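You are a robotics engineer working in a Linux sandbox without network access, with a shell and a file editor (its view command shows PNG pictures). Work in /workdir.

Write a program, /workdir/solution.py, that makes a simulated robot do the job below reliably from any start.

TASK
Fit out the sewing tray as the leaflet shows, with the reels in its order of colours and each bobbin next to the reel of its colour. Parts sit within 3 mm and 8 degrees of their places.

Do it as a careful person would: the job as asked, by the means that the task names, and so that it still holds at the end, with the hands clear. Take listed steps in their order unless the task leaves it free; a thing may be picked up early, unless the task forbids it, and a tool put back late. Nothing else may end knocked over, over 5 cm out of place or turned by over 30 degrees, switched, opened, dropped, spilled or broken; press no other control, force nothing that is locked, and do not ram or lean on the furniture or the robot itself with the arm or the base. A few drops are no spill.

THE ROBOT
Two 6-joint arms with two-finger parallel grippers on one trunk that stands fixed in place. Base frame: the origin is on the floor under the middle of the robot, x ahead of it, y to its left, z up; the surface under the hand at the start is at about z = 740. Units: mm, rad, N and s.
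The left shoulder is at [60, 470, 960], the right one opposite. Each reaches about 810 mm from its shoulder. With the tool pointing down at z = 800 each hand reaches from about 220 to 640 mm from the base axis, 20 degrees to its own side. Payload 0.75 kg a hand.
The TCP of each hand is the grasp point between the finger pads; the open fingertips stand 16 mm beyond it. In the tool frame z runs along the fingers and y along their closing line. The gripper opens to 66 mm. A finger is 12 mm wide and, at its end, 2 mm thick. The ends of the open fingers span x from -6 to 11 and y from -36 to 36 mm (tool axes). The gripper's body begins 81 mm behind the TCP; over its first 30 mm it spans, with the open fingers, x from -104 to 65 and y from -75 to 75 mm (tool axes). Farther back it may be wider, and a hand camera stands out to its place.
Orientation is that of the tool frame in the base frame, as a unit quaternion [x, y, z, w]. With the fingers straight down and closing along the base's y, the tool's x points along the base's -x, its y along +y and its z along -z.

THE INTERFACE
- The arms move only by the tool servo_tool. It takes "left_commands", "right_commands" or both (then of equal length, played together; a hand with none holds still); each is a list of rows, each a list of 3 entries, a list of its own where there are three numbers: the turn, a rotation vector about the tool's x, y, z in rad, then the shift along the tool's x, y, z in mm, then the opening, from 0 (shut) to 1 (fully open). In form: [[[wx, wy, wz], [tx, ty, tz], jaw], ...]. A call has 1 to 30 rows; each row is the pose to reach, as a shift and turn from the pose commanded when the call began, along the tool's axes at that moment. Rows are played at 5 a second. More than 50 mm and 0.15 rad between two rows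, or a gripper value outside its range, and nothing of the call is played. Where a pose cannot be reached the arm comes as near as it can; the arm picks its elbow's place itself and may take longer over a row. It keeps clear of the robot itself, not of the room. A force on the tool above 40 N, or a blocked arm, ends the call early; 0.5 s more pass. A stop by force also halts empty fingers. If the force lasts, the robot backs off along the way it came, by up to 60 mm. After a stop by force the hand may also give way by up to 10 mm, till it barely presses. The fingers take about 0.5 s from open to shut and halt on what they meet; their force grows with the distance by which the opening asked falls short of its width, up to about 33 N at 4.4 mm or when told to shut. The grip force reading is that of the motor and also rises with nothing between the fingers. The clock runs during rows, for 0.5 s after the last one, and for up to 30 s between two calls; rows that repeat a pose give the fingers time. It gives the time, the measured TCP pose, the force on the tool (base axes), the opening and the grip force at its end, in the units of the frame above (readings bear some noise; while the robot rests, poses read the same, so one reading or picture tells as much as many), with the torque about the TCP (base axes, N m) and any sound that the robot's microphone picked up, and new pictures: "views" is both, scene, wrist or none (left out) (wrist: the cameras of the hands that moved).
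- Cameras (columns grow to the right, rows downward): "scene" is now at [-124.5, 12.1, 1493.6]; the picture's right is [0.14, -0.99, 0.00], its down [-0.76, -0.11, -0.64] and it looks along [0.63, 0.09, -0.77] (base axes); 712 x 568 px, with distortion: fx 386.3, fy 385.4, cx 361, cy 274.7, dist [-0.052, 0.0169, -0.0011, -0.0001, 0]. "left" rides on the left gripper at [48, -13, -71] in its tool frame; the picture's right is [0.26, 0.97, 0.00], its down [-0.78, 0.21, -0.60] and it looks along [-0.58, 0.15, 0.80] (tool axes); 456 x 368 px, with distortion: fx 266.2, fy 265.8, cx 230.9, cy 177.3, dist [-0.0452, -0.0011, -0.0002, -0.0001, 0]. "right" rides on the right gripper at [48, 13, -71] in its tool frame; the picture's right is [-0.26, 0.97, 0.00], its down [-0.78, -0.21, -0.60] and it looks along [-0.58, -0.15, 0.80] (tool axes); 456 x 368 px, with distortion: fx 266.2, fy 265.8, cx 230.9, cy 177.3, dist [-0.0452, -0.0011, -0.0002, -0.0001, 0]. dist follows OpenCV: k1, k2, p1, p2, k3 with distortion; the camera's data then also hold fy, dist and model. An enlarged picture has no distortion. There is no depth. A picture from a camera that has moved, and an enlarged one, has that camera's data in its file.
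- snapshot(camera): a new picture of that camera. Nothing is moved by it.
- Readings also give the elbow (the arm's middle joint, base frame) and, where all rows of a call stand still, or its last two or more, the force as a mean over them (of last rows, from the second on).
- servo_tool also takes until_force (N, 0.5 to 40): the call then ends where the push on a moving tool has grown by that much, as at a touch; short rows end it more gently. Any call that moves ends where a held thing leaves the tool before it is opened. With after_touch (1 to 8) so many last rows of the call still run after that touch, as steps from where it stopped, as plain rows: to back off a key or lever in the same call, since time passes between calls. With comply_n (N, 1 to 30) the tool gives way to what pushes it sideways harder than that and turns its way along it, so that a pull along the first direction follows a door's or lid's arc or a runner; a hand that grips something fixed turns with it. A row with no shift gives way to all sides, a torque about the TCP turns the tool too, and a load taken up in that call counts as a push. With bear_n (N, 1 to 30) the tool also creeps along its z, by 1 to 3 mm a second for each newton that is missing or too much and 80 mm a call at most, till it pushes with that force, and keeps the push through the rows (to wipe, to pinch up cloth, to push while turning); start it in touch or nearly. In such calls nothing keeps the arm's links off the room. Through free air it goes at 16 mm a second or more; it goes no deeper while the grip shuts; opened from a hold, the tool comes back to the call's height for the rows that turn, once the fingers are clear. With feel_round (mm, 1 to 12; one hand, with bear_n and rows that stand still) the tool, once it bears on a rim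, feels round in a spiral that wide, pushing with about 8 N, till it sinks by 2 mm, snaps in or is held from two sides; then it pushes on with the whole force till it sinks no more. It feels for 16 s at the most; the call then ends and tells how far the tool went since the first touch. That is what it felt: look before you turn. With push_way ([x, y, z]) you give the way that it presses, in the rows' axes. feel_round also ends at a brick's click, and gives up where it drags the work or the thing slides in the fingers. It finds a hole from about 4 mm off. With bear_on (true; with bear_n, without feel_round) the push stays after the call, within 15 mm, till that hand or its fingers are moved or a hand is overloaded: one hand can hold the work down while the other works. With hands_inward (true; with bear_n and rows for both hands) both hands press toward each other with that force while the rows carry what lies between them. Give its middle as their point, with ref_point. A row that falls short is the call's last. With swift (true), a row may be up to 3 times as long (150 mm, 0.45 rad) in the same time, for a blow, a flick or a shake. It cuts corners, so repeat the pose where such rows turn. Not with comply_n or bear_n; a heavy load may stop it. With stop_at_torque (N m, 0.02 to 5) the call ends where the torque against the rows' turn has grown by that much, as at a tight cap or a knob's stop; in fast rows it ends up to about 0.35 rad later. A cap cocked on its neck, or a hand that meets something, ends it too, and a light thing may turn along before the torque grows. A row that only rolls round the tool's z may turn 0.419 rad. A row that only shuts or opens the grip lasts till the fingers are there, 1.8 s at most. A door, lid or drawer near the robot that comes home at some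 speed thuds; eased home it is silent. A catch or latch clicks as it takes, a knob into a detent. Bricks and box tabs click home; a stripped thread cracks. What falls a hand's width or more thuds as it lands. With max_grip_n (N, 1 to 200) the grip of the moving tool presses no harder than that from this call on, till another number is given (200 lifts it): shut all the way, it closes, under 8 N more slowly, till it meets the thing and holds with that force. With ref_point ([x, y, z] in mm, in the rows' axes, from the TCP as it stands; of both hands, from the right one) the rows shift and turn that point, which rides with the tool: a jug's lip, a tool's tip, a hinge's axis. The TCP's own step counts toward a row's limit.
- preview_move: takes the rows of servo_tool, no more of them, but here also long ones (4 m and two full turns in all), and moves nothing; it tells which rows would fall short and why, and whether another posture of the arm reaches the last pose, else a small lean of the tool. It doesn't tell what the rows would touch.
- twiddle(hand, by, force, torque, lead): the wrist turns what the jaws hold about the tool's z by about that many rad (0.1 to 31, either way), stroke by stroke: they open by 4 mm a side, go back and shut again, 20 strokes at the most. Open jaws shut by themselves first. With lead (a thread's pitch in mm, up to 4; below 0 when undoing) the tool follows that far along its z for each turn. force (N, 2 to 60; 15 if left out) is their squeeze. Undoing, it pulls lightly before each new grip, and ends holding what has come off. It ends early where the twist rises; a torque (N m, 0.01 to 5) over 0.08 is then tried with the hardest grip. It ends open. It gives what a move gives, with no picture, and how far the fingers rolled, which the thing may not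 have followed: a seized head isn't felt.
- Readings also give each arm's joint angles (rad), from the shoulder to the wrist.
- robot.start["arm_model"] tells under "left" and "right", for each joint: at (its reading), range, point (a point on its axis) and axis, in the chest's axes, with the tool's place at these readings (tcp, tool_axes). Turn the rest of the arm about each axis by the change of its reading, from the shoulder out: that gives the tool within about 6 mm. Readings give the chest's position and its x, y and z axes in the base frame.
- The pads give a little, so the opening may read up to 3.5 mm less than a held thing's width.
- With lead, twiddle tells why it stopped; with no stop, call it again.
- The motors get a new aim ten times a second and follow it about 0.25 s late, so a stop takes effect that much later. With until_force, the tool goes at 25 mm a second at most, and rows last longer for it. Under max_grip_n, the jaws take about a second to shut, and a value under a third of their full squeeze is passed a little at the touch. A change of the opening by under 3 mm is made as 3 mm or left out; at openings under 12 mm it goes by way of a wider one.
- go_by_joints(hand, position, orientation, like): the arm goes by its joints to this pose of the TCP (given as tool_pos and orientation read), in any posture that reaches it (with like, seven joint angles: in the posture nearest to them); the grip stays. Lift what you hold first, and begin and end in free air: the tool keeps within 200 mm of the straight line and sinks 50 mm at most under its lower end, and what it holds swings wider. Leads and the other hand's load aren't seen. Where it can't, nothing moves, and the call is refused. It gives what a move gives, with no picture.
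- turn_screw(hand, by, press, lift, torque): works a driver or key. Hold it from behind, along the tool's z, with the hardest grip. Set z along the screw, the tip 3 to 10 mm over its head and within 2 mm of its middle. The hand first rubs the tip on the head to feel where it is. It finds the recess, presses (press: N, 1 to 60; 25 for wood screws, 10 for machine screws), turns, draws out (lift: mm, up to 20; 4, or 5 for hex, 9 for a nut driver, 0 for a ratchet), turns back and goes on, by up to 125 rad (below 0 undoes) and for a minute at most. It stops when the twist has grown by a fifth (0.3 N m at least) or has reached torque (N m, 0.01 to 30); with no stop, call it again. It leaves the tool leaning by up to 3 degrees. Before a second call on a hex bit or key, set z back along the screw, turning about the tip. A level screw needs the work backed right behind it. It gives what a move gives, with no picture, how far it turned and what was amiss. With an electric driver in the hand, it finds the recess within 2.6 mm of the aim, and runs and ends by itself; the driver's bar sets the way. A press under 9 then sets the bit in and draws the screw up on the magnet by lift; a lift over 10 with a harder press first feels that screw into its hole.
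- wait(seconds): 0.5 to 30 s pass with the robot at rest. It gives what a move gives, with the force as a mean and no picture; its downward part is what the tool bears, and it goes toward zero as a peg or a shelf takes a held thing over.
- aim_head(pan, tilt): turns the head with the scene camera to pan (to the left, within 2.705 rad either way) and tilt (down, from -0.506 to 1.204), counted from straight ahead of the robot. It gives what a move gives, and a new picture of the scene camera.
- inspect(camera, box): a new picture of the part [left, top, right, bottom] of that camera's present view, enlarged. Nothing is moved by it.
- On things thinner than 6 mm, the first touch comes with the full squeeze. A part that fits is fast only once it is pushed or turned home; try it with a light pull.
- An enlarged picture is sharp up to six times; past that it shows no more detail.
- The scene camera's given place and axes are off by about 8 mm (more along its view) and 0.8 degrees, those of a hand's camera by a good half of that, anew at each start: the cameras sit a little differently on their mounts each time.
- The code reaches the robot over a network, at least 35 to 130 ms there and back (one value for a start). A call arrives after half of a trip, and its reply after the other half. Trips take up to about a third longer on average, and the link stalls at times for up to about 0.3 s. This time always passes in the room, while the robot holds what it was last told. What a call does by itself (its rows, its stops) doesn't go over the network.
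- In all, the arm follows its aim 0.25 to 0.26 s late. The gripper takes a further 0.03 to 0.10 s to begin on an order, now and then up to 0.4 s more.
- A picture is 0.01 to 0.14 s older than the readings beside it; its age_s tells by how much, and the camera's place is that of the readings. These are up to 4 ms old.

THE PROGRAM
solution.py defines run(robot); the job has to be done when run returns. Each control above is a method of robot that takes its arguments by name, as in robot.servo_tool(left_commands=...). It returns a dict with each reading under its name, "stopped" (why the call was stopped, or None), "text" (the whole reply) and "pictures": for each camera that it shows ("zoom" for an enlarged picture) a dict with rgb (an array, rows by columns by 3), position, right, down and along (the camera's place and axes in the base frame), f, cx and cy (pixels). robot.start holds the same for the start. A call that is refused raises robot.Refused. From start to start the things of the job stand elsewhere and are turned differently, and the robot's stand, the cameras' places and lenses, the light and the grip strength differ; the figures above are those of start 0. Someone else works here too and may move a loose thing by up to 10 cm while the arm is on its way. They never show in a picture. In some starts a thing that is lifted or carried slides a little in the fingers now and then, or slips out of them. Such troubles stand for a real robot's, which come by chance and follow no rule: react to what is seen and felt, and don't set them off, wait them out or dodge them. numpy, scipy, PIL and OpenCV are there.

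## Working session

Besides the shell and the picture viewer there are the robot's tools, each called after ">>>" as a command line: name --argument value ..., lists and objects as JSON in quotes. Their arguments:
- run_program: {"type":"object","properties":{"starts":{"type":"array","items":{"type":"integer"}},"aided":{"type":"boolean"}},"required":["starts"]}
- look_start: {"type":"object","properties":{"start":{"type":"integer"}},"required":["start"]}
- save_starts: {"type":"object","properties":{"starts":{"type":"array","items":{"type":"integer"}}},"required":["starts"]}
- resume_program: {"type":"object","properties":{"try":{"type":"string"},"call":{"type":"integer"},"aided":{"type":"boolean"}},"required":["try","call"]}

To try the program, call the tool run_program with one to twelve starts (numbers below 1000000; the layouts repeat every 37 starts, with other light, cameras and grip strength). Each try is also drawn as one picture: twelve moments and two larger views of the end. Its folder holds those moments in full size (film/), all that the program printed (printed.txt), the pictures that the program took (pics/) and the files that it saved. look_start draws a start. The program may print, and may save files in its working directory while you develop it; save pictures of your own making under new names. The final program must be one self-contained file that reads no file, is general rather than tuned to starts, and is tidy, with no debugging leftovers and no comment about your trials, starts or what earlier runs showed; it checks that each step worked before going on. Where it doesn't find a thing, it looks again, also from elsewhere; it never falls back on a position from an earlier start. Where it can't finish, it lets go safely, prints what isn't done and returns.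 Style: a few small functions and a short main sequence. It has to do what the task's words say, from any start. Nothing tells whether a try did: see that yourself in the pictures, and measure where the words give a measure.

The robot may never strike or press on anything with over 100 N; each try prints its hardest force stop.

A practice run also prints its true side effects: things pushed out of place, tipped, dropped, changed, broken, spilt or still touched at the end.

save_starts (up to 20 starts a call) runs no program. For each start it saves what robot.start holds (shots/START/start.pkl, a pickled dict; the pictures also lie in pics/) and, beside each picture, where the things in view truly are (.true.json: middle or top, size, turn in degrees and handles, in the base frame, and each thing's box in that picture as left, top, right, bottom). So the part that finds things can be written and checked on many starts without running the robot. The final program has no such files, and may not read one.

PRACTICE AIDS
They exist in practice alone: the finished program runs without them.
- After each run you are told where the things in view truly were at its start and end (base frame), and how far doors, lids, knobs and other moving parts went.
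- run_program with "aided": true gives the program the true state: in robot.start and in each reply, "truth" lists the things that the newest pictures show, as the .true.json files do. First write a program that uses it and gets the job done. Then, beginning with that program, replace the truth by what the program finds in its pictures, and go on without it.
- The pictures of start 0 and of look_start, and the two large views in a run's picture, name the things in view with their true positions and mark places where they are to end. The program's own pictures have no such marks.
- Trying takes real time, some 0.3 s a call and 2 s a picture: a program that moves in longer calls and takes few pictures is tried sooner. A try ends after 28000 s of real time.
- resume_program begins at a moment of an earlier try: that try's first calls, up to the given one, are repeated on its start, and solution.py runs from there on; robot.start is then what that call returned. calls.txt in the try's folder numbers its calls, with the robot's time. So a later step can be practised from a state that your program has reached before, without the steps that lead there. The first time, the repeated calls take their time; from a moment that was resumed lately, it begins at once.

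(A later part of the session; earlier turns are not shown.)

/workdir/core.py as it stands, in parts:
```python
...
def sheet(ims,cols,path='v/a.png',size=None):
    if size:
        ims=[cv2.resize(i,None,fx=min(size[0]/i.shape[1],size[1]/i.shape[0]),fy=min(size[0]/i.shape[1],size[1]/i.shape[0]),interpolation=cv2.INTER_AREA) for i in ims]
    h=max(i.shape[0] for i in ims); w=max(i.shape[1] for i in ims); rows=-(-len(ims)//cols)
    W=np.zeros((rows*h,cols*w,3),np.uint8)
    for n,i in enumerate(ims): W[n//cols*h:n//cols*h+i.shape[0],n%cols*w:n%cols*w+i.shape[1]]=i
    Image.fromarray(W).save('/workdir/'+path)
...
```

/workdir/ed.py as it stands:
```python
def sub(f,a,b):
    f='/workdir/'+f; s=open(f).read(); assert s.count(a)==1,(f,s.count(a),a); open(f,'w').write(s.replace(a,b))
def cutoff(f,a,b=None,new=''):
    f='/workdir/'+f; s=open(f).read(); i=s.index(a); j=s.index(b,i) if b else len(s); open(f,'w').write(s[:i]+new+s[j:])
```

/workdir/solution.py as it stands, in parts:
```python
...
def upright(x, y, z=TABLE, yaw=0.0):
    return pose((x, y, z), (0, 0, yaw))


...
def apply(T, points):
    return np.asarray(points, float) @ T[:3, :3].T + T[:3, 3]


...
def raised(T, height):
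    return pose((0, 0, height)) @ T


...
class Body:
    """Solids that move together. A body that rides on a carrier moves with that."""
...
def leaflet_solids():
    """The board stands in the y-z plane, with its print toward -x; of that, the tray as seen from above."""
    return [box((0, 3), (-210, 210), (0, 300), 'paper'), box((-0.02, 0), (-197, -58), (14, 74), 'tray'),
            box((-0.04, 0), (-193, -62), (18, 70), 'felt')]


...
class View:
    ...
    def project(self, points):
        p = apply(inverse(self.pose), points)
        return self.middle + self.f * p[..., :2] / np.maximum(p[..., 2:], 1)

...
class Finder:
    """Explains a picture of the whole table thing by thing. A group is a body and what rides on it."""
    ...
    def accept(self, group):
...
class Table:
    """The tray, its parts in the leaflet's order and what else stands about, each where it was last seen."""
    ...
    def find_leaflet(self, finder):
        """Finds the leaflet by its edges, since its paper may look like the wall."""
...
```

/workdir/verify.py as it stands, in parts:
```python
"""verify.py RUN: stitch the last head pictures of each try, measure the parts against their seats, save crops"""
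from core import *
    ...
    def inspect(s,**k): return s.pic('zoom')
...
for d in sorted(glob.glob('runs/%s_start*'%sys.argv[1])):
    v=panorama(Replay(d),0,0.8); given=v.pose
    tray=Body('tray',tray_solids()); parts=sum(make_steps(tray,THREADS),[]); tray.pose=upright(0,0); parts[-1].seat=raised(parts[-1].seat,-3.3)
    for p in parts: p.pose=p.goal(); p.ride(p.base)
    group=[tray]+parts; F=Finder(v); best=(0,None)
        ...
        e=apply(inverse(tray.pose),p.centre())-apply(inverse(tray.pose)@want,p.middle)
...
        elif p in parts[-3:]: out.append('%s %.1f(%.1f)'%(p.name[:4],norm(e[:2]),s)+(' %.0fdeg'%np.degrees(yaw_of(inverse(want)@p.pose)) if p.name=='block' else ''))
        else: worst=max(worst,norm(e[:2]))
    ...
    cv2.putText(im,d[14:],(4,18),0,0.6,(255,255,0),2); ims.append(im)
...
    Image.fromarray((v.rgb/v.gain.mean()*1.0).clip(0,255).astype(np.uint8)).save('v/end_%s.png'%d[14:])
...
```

>>> resume_program --try "035_start479425" --call 826 --aided true

```text
start 479425: the program ran to its end; ended at 1598 s after 57 calls; force stops 0; side effects: none; picture: runs/050_start479425/film.png
truly, at the start (base frame, mm): sewing tray middle [575.0, -149.0, 761.0], turned -109.0 degrees; long divider middle [405.0, -79.0, 757.0], turned -89.0 degrees; short divider middle [325.0, -80.0, 757.0], turned -89.0 degrees; short divider middle [365.0, -79.0, 757.0], turned -89.0 degrees; bobbin rail middle [333.0, 88.0, 761.0], turned 65.0 degrees; cotton reel middle [416.0, 166.0, 761.0], turned -137.0 degrees; wound bobbin middle [419.0, 117.0, 746.0], turned 33.0 degrees; cotton reel middle [588.0, 82.0, 761.0], turned -74.0 degrees; wound bobbin middle [614.0, 369.0, 746.0], turned -157.0 degrees; cotton reel middle [612.0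, 276.0, 761.0], turned -117.0 degrees; wound bobbin middle [593.0, 184.0, 746.0], turned 111.0 degrees; cotton reel middle [531.0, 123.0, 761.0], turned 94.0 degrees; wound bobbin middle [502.0, 47.0, 746.0], turned 105.0 degrees; cotton reel middle [641.0, 146.0, 761.0], turned 97.0 degrees; wound bobbin middle [467.0, 224.0, 746.0], turned 133.0 degrees; pincushion middle [662.0, -441.0, 765.0], turned 82.0 degrees
truly, at the end (base frame, mm): sewing tray middle [572.0, -147.0, 761.0], turned -109.0 degrees; long divider middle [572.0, -147.0, 760.0], turned -109.0 degrees; short divider middle [544.0, -230.0, 760.0], turned -19.0 degrees; short divider middle [563.0, -173.0, 760.0], turned 161.0 degrees; bobbin rail middle [562.0, -80.0, 769.0], turned 72.0 degrees; cotton reel middle [641.0, -35.0, 769.0], turned -155.0 degrees; wound bobbin middle [583.0, -16.0, 786.0], turned 42.0 degrees; cotton reel middle [630.0, -68.0, 769.0], turned -137.0 degrees; cotton reel middle [619.0, -99.0, 769.0], turned -61.0 degrees; wound bobbin middle [562.0, -80.0, 786.0], turned 62.0 degrees; cotton reel middle [609.0, -131.0, 769.0], turned 89.0 degrees; wound bobbin middle [552.0, -112.0, 786.0], turned 116.0 degrees; cotton reel middle [597.0, -165.0, 769.0], turned 79.0 degrees; wound bobbin middle [540.0, -145.0, 786.0], turned 39.0 degrees; button canister middle [563.0, -266.0, 772.0], turned -51.0 degrees; tool block middle [505.0, -249.0, 773.0], turned -109.0 degrees
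missing ['thimble', 'needle']
```

>>> resume_program --try "035_start44941" --call 742 --aided true

```text
start 44941: the program ran to its end; ended at 1470 s after 57 calls; force stops 0; side effects: none; picture: runs/051_start44941/film.png
truly, at the start (base frame, mm): sewing tray middle [570.0, -115.0, 761.0], turned -84.0 degrees; long divider middle [438.0, -119.0, 757.0], turned -80.0 degrees; short divider middle [360.0, -134.0, 757.0], turned -80.0 degrees; short divider middle [399.0, -126.0, 757.0], turned -80.0 degrees; bobbin rail middle [347.0, 121.0, 761.0], turned -124.0 degrees; cotton reel middle [667.0, 168.0, 761.0], turned 69.0 degrees; wound bobbin middle [481.0, 130.0, 746.0], turned 125.0 degrees; cotton reel middle [620.0, 113.0, 761.0], turned 33.0 degrees; wound bobbin middle [473.0, 284.0, 746.0], turned 34.0 degrees; cotton reel middle [575.0, 412.0, 761.0], turned 27.0 degrees; wound bobbin middle [431.0, 111.0, 746.0], turned 73.0 degrees; cotton reel middle [573.0, 185.0, 761.0], turned 101.0 degrees; wound bobbin middle [567.0, 139.0, 746.0], turned -146.0 degrees; cotton reel middle [557.0, 266.0, 761.0], turned -57.0 degrees; wound bobbin middle [448.0, 240.0, 746.0], turned 69.0 degrees; pincushion middle [537.0, -582.0, 765.0], turned 63.0 degrees
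truly, at the end (base frame, mm): sewing tray middle [543.0, -116.0, 761.0], turned -85.0 degrees; long divider middle [543.0, -116.0, 760.0], turned -85.0 degrees; short divider middle [550.0, -202.0, 760.0], turned 5.0 degrees; short divider middle [545.0, -143.0, 760.0], turned -175.0 degrees; bobbin rail middle [507.0, -58.0, 769.0], turned -85.0 degrees; cotton reel middle [562.0, 15.0, 769.0], turned 44.0 degrees; wound bobbin middle [501.0, 10.0, 786.0], turned -171.0 degrees; cotton reel middle [564.0, -19.0, 769.0], turned -22.0 degrees; wound bobbin middle [504.0, -24.0, 786.0], turned 70.0 degrees; wound bobbin middle [507.0, -58.0, 786.0], turned 138.0 degrees; cotton reel middle [571.0, -87.0, 769.0], turned -14.0 degrees; wound bobbin middle [510.0, -91.0, 786.0], turned -140.0 degrees; cotton reel middle [574.0, -121.0, 769.0], turned -172.0 degrees; wound bobbin middle [513.0, -126.0, 786.0], turned -16.0 degrees; button canister middle [583.0, -230.0, 772.0], turned 141.0 degrees; tool block middle [523.0, -235.0, 773.0], turned -85.0 degrees
missing ['thimble']
```

>>> resume_program --try "035_start524182" --call 980 --aided true

```text
start 524182: the program ran to its end; ended at 1977 s after 57 calls; force stops 0; side effects: none; picture: runs/052_start524182/film.png
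truly, at the start (base frame, mm): sewing tray middle [600.0, -62.0, 761.0], turned -86.0 degrees; long divider middle [444.0, 15.0, 757.0], turned -80.0 degrees; short divider middle [365.0, 1.0, 757.0], turned -80.0 degrees; short divider middle [405.0, 8.0, 757.0], turned -80.0 degrees; bobbin rail middle [347.0, 175.0, 761.0], turned -115.0 degrees; cotton reel middle [554.0, 294.0, 761.0], turned 84.0 degrees; wound bobbin middle [446.0, 214.0, 746.0], turned 39.0 degrees; cotton reel middle [622.0, 146.0, 761.0], turned -146.0 degrees; wound bobbin middle [436.0, 384.0, 746.0], turned -153.0 degrees; cotton reel middle [730.0, 255.0, 761.0], turned -151.0 degrees; wound bobbin middle [579.0, 203.0, 746.0], turned -75.0 degrees; cotton reel middle [657.0, 215.0, 761.0], turned 77.0 degrees; wound bobbin middle [551.0, 140.0, 746.0], turned 112.0 degrees; cotton reel middle [601.0, 284.0, 761.0], turned -93.0 degrees; wound bobbin middle [349.0, 297.0, 746.0], turned 136.0 degrees; pincushion middle [500.0, -303.0, 765.0], turned -56.0 degrees
truly, at the end (base frame, mm): sewing tray middle [610.0, -72.0, 761.0], turned -89.0 degrees; long divider middle [610.0, -72.0, 760.0], turned -89.0 degrees; short divider middle [611.0, -159.0, 760.0], turned -179.0 degrees; short divider middle [610.0, -100.0, 760.0], turned -179.0 degrees; bobbin rail middle [578.0, -13.0, 769.0], turned -89.0 degrees; cotton reel middle [637.0, 56.0, 769.0], turned -6.0 degrees; wound bobbin middle [576.0, 54.0, 786.0], turned -36.0 degrees; cotton reel middle [638.0, 22.0, 769.0], turned -130.0 degrees; wound bobbin middle [577.0, 21.0, 786.0], turned 72.0 degrees; cotton reel middle [638.0, -12.0, 769.0], turned -150.0 degrees; wound bobbin middle [578.0, -13.0, 786.0], turned -161.0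 degrees; cotton reel middle [639.0, -45.0, 769.0], turned 149.0 degrees; wound bobbin middle [579.0, -47.0, 786.0], turned 133.0 degrees; cotton reel middle [640.0, -79.0, 769.0], turned 145.0 degrees; wound bobbin middle [579.0, -81.0, 786.0], turned -91.0 degrees; brass thimble middle [569.0, -178.0, 795.0], turned -37.0 degrees
missing ['needle']
```

>>> resume_program --try "035_start699031" --call 742 --aided true

```text
start 699031: the program ran to its end; ended at 1477 s after 4 calls; force stops 0; side effects: none; picture: runs/053_start699031/film.png
truly, at the start (base frame, mm): sewing tray middle [509.0, -22.0, 761.0], turned 103.0 degrees; long divider middle [376.0, -13.0, 757.0], turned -92.0 degrees; short divider middle [296.0, -11.0, 757.0], turned -92.0 degrees; short divider middle [336.0, -12.0, 757.0], turned -92.0 degrees; bobbin rail middle [372.0, 330.0, 761.0], turned 166.0 degrees; cotton reel middle [501.0, 368.0, 761.0], turned -81.0 degrees; wound bobbin middle [304.0, 94.0, 746.0], turned 119.0 degrees; cotton reel middle [623.0, 184.0, 761.0], turned -160.0 degrees; wound bobbin middle [435.0, 428.0, 746.0], turned 57.0 degrees; cotton reel middle [682.0, 319.0, 761.0], turned -13.0 degrees; wound bobbin middle [371.0, 204.0, 746.0], turned -152.0 degrees; cotton reel middle [533.0, 188.0, 761.0], turned 61.0 degrees; wound bobbin middle [318.0, 151.0, 746.0], turned 73.0 degrees; cotton reel middle [568.0, 251.0, 761.0], turned 162.0 degrees; wound bobbin middle [281.0, 195.0, 746.0], turned 17.0 degrees; pincushion middle [496.0, -540.0, 765.0], turned 142.0 degrees
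truly, at the end (base frame, mm): sewing tray middle [511.0, -24.0, 761.0], turned 104.0 degrees; long divider middle [511.0, -24.0, 760.0], turned 104.0 degrees; short divider middle [490.0, 61.0, 760.0], turned 14.0 degrees; pincushion middle [468.0, 25.0, 773.0], turned -76.0 degrees; button canister middle [453.0, 83.0, 772.0], turned 11.0 degrees; ribbon roll middle [526.0, 39.0, 769.0], turned -64.0 degrees; tool block middle [512.0, 97.0, 773.0], turned 104.0 degrees; brass thimble middle [526.0, 88.0, 795.0], turned -97.0 degrees; needle case middle [498.0, 105.0, 789.0], turned -71.0 degrees; divider rest middle [336.0, -13.0, 746.0], turned -92.0 degrees
missing []
```

```bash
cd /workdir && cp old/final_a.py solution.py && md5sum solution.py && cmp solution.py runs/035_start961372/solution.py && echo "restored: identical to the tried program"; export OMP_NUM_THREADS=1; python3 truths.py 36 99
```

```text
b3cc6ae74dd71f7a6a1e6d6e68a5854d  solution.py
restored: identical to the tried program
851933 snug<=1.1 pinc 0.8 cani 1.3 ribb 0.4 bloc 1.5 thim 2.7 need 2.1 | on block 1.5 0.7 | tilt<=0 z [795, 789]
858883 snug<=1.3 pinc 0.4 cani 0.9 ribb 0.4 bloc 1.0 thim 2.1 need 0.6 | on block 1.1 0.8 | tilt<=0 z [795, 789]
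107209 snug<=1.2 pinc 1.3 cani 0.8 ribb 0.1 bloc 1.0 thim 2.5 need 1.3 | on block 1.7 0.8 | tilt<=0 z [795, 789]
168053 snug<=1.4 pinc 1.1 cani 1.2 ribb 0.9 bloc 1.3 thim 1.4 need 1.3 | on block 1.2 0.1 | tilt<=0 z [795, 789]
174963 snug<=1.3 pinc 1.8 cani 0.5 ribb 0.3 bloc 1.5 thim 1.3 need 2.0 | on block 1.0 0.7 | tilt<=0 z [795, 789]
961372 snug<=1.4 pinc 1.4 cani 1.1 ribb 0.7 bloc ? thim ? need ? | on block ? ? | tilt<=0 z []
683847 snug<=1.5 pinc 1.3 cani 2.1 ribb 0.7 bloc 1.7 thim ? need 2.3 | on block ? 0.9 | tilt<=0 z [789]
828847 snug<=0.7 pinc 0.8 cani 1.1 ribb 1.5 bloc 0.9 thim 2.4 need 1.0 | on block 1.5 0.6 | tilt<=0 z [795, 789]
479425 snug<=1.4 pinc 1.2 cani 2.0 ribb 1.3 bloc 1.3 thim ? need ? | on block ? ? | tilt<=0 z []
 44941 snug<=1.9 pinc 0.6 cani 0.5 ribb 1.0 bloc 0.9 thim ? need 0.8 | on block ? 0.1 | tilt<=0 z [789]
524182 snug<=1.4 pinc 1.5 cani 1.1 ribb 0.9 bloc 1.1 thim 1.9 need ? | on block 0.8 ? | tilt<=1 z [795]
699031 snug<=1.6 pinc 0.6 cani 0.4 ribb 0.1 bloc 0.7 thim 0.6 need 0.2 | on block 0.6 0.6 | tilt<=0 z [795, 789]
pincushion 12 mean [-0.3 -0.6] sd [0.7 0.6]
canister 12 mean [-0.4 -0.3] sd [0.8 0.7]
ribbon 12 mean [ 0.2 -0.3] sd [0.6 0.4]
block 11 mean [-0.6 -0.3] sd [0.5 0.9]
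thimble 8 mean [-1.1  0.3] sd [1.1 1.3]
needle case 9 mean [-0.8  0.1] sd [0.6 1.1]
```

```bash
cd /workdir && md5sum solution.py old/final_a.py && python3 - <<'EOF'
from ed import *
sub('verify.py',"tray.pose=upright(0,0)\n","tray.pose=upright(0,0); parts[-1].seat=raised(parts[-1].seat,-3.3)\n")
sub('verify.py',"if p in parts[-6:]: out","if p in parts[-6:-3]: pass\n        elif p in parts[-3:]: out")
sub('verify.py',"sheet(ims,3,'v/ends.png')","sheet(ims,3,'v/ends.png'); sheet(leaves,4,'v/leaves.png')")
sub('verify.py',"ims=[]\n","ims=[]; leaves=[]\n")
sub('verify.py',"    Image.fromarray((v.rgb","""    T=Table.__new__(Table); T.leaflet=Body('leaflet',leaflet_solids()); G=Finder(v); G.accept([tray]); T.find_leaflet(G)
    c=v.project(apply(T.leaflet.pose,(0,-128,46))).astype(int); leaf=cv2.resize((v.rgb/v.gain.mean()*0.9).clip(0,255).astype(np.uint8)[c[1]-42:c[1]+42,c[0]-85:c[0]+85],None,fx=2,fy=2,interpolation=cv2.INTER_CUBIC)
    cv2.putText(leaf,d[14:],(4,16),0,0.55,(200,0,0),2); leaves.append(leaf)
    Image.fromarray((v.rgb""")
EOF
export OMP_NUM_THREADS=1; python3 verify.py 035 | sed 's/tray \[.*\]//'; grep -h . runs/035_*/printed.txt | sort | uniq -c
```

```text
b3cc6ae74dd71f7a6a1e6d6e68a5854d  solution.py
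b3cc6ae74dd71f7a6a1e6d6e68a5854d  old/final_a.py
107209  others<=1.1 | bloc 1.0(0.8) 1deg  thim 2.7(0.6)  need 1.5(1.0)
168053  others<=2.2 | bloc 1.1(0.9) -1deg  thim 1.6(0.8)  need 2.7(1.0)
174963  others<=1.9 | bloc 1.0(1.0) 0deg  thim 1.6(0.8)  need 2.9(1.0)
 44941  others<=1.8 | bloc 0.4(0.9) 0deg  thim 1.2(0.6)  need 1.8(0.9)
479425  others<=1.7 | bloc 1.0(0.6) 1deg  thim 0.6(0.7)  need 2.0(0.9)
524182  others<=1.9 | bloc 0.4(0.7) 0deg  thim 0.8(0.7)  need 1.9(0.9)
683847  others<=1.7 | bloc 1.1(0.5) 0deg  thim 0.1(0.7)  need 2.5(0.9)
699031  others<=2.2 | bloc 0.3(0.9) 0deg  thim 0.5(0.8)  need 1.5(1.0)
828847  others<=2.0 | bloc 0.8(0.7) 0deg  thim 1.7(0.7)  need 2.7(1.0)
851933  others<=1.7 | bloc 1.1(0.8) -0deg  thim 2.1(0.6)  need 3.2(0.9)
858883  others<=1.7 | bloc 1.5(0.9) -0deg  thim 2.5(0.6)  need 0.9(1.0)
961372  others<=2.1 | bloc 1.4(0.6) -1deg  thim 1.2(0.7)  need 2.4(1.0)
     12 Done
      1 long divider: the tray is not where it should be
      1 rail: it is not where it should be
      1 yellow bobbin: a pose is out of reach
      1 yellow reel: it is not where it should be
```

View /workdir/v/leaves.png

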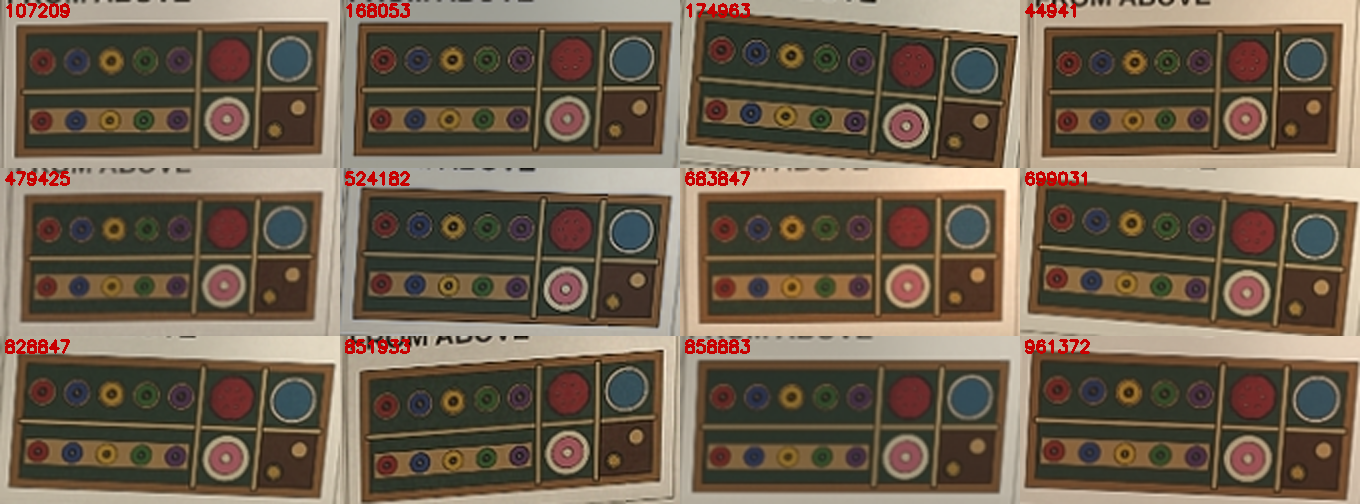

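```bash
cd /workdir && md5sum solution.py old/final_a.py && wc -l solution.py && python3 -c "import ast;ast.parse(open('solution.py').read());print('parses')" && grep -nE "open\(|pickle|truth|imwrite|imread|\.save\(|np\.load" solution.py || echo "no file access or truth use"
```

```text
b3cc6ae74dd71f7a6a1e6d6e68a5854d  solution.py
b3cc6ae74dd71f7a6a1e6d6e68a5854d  old/final_a.py
2014 solution.py
parses
no file access or truth use
```

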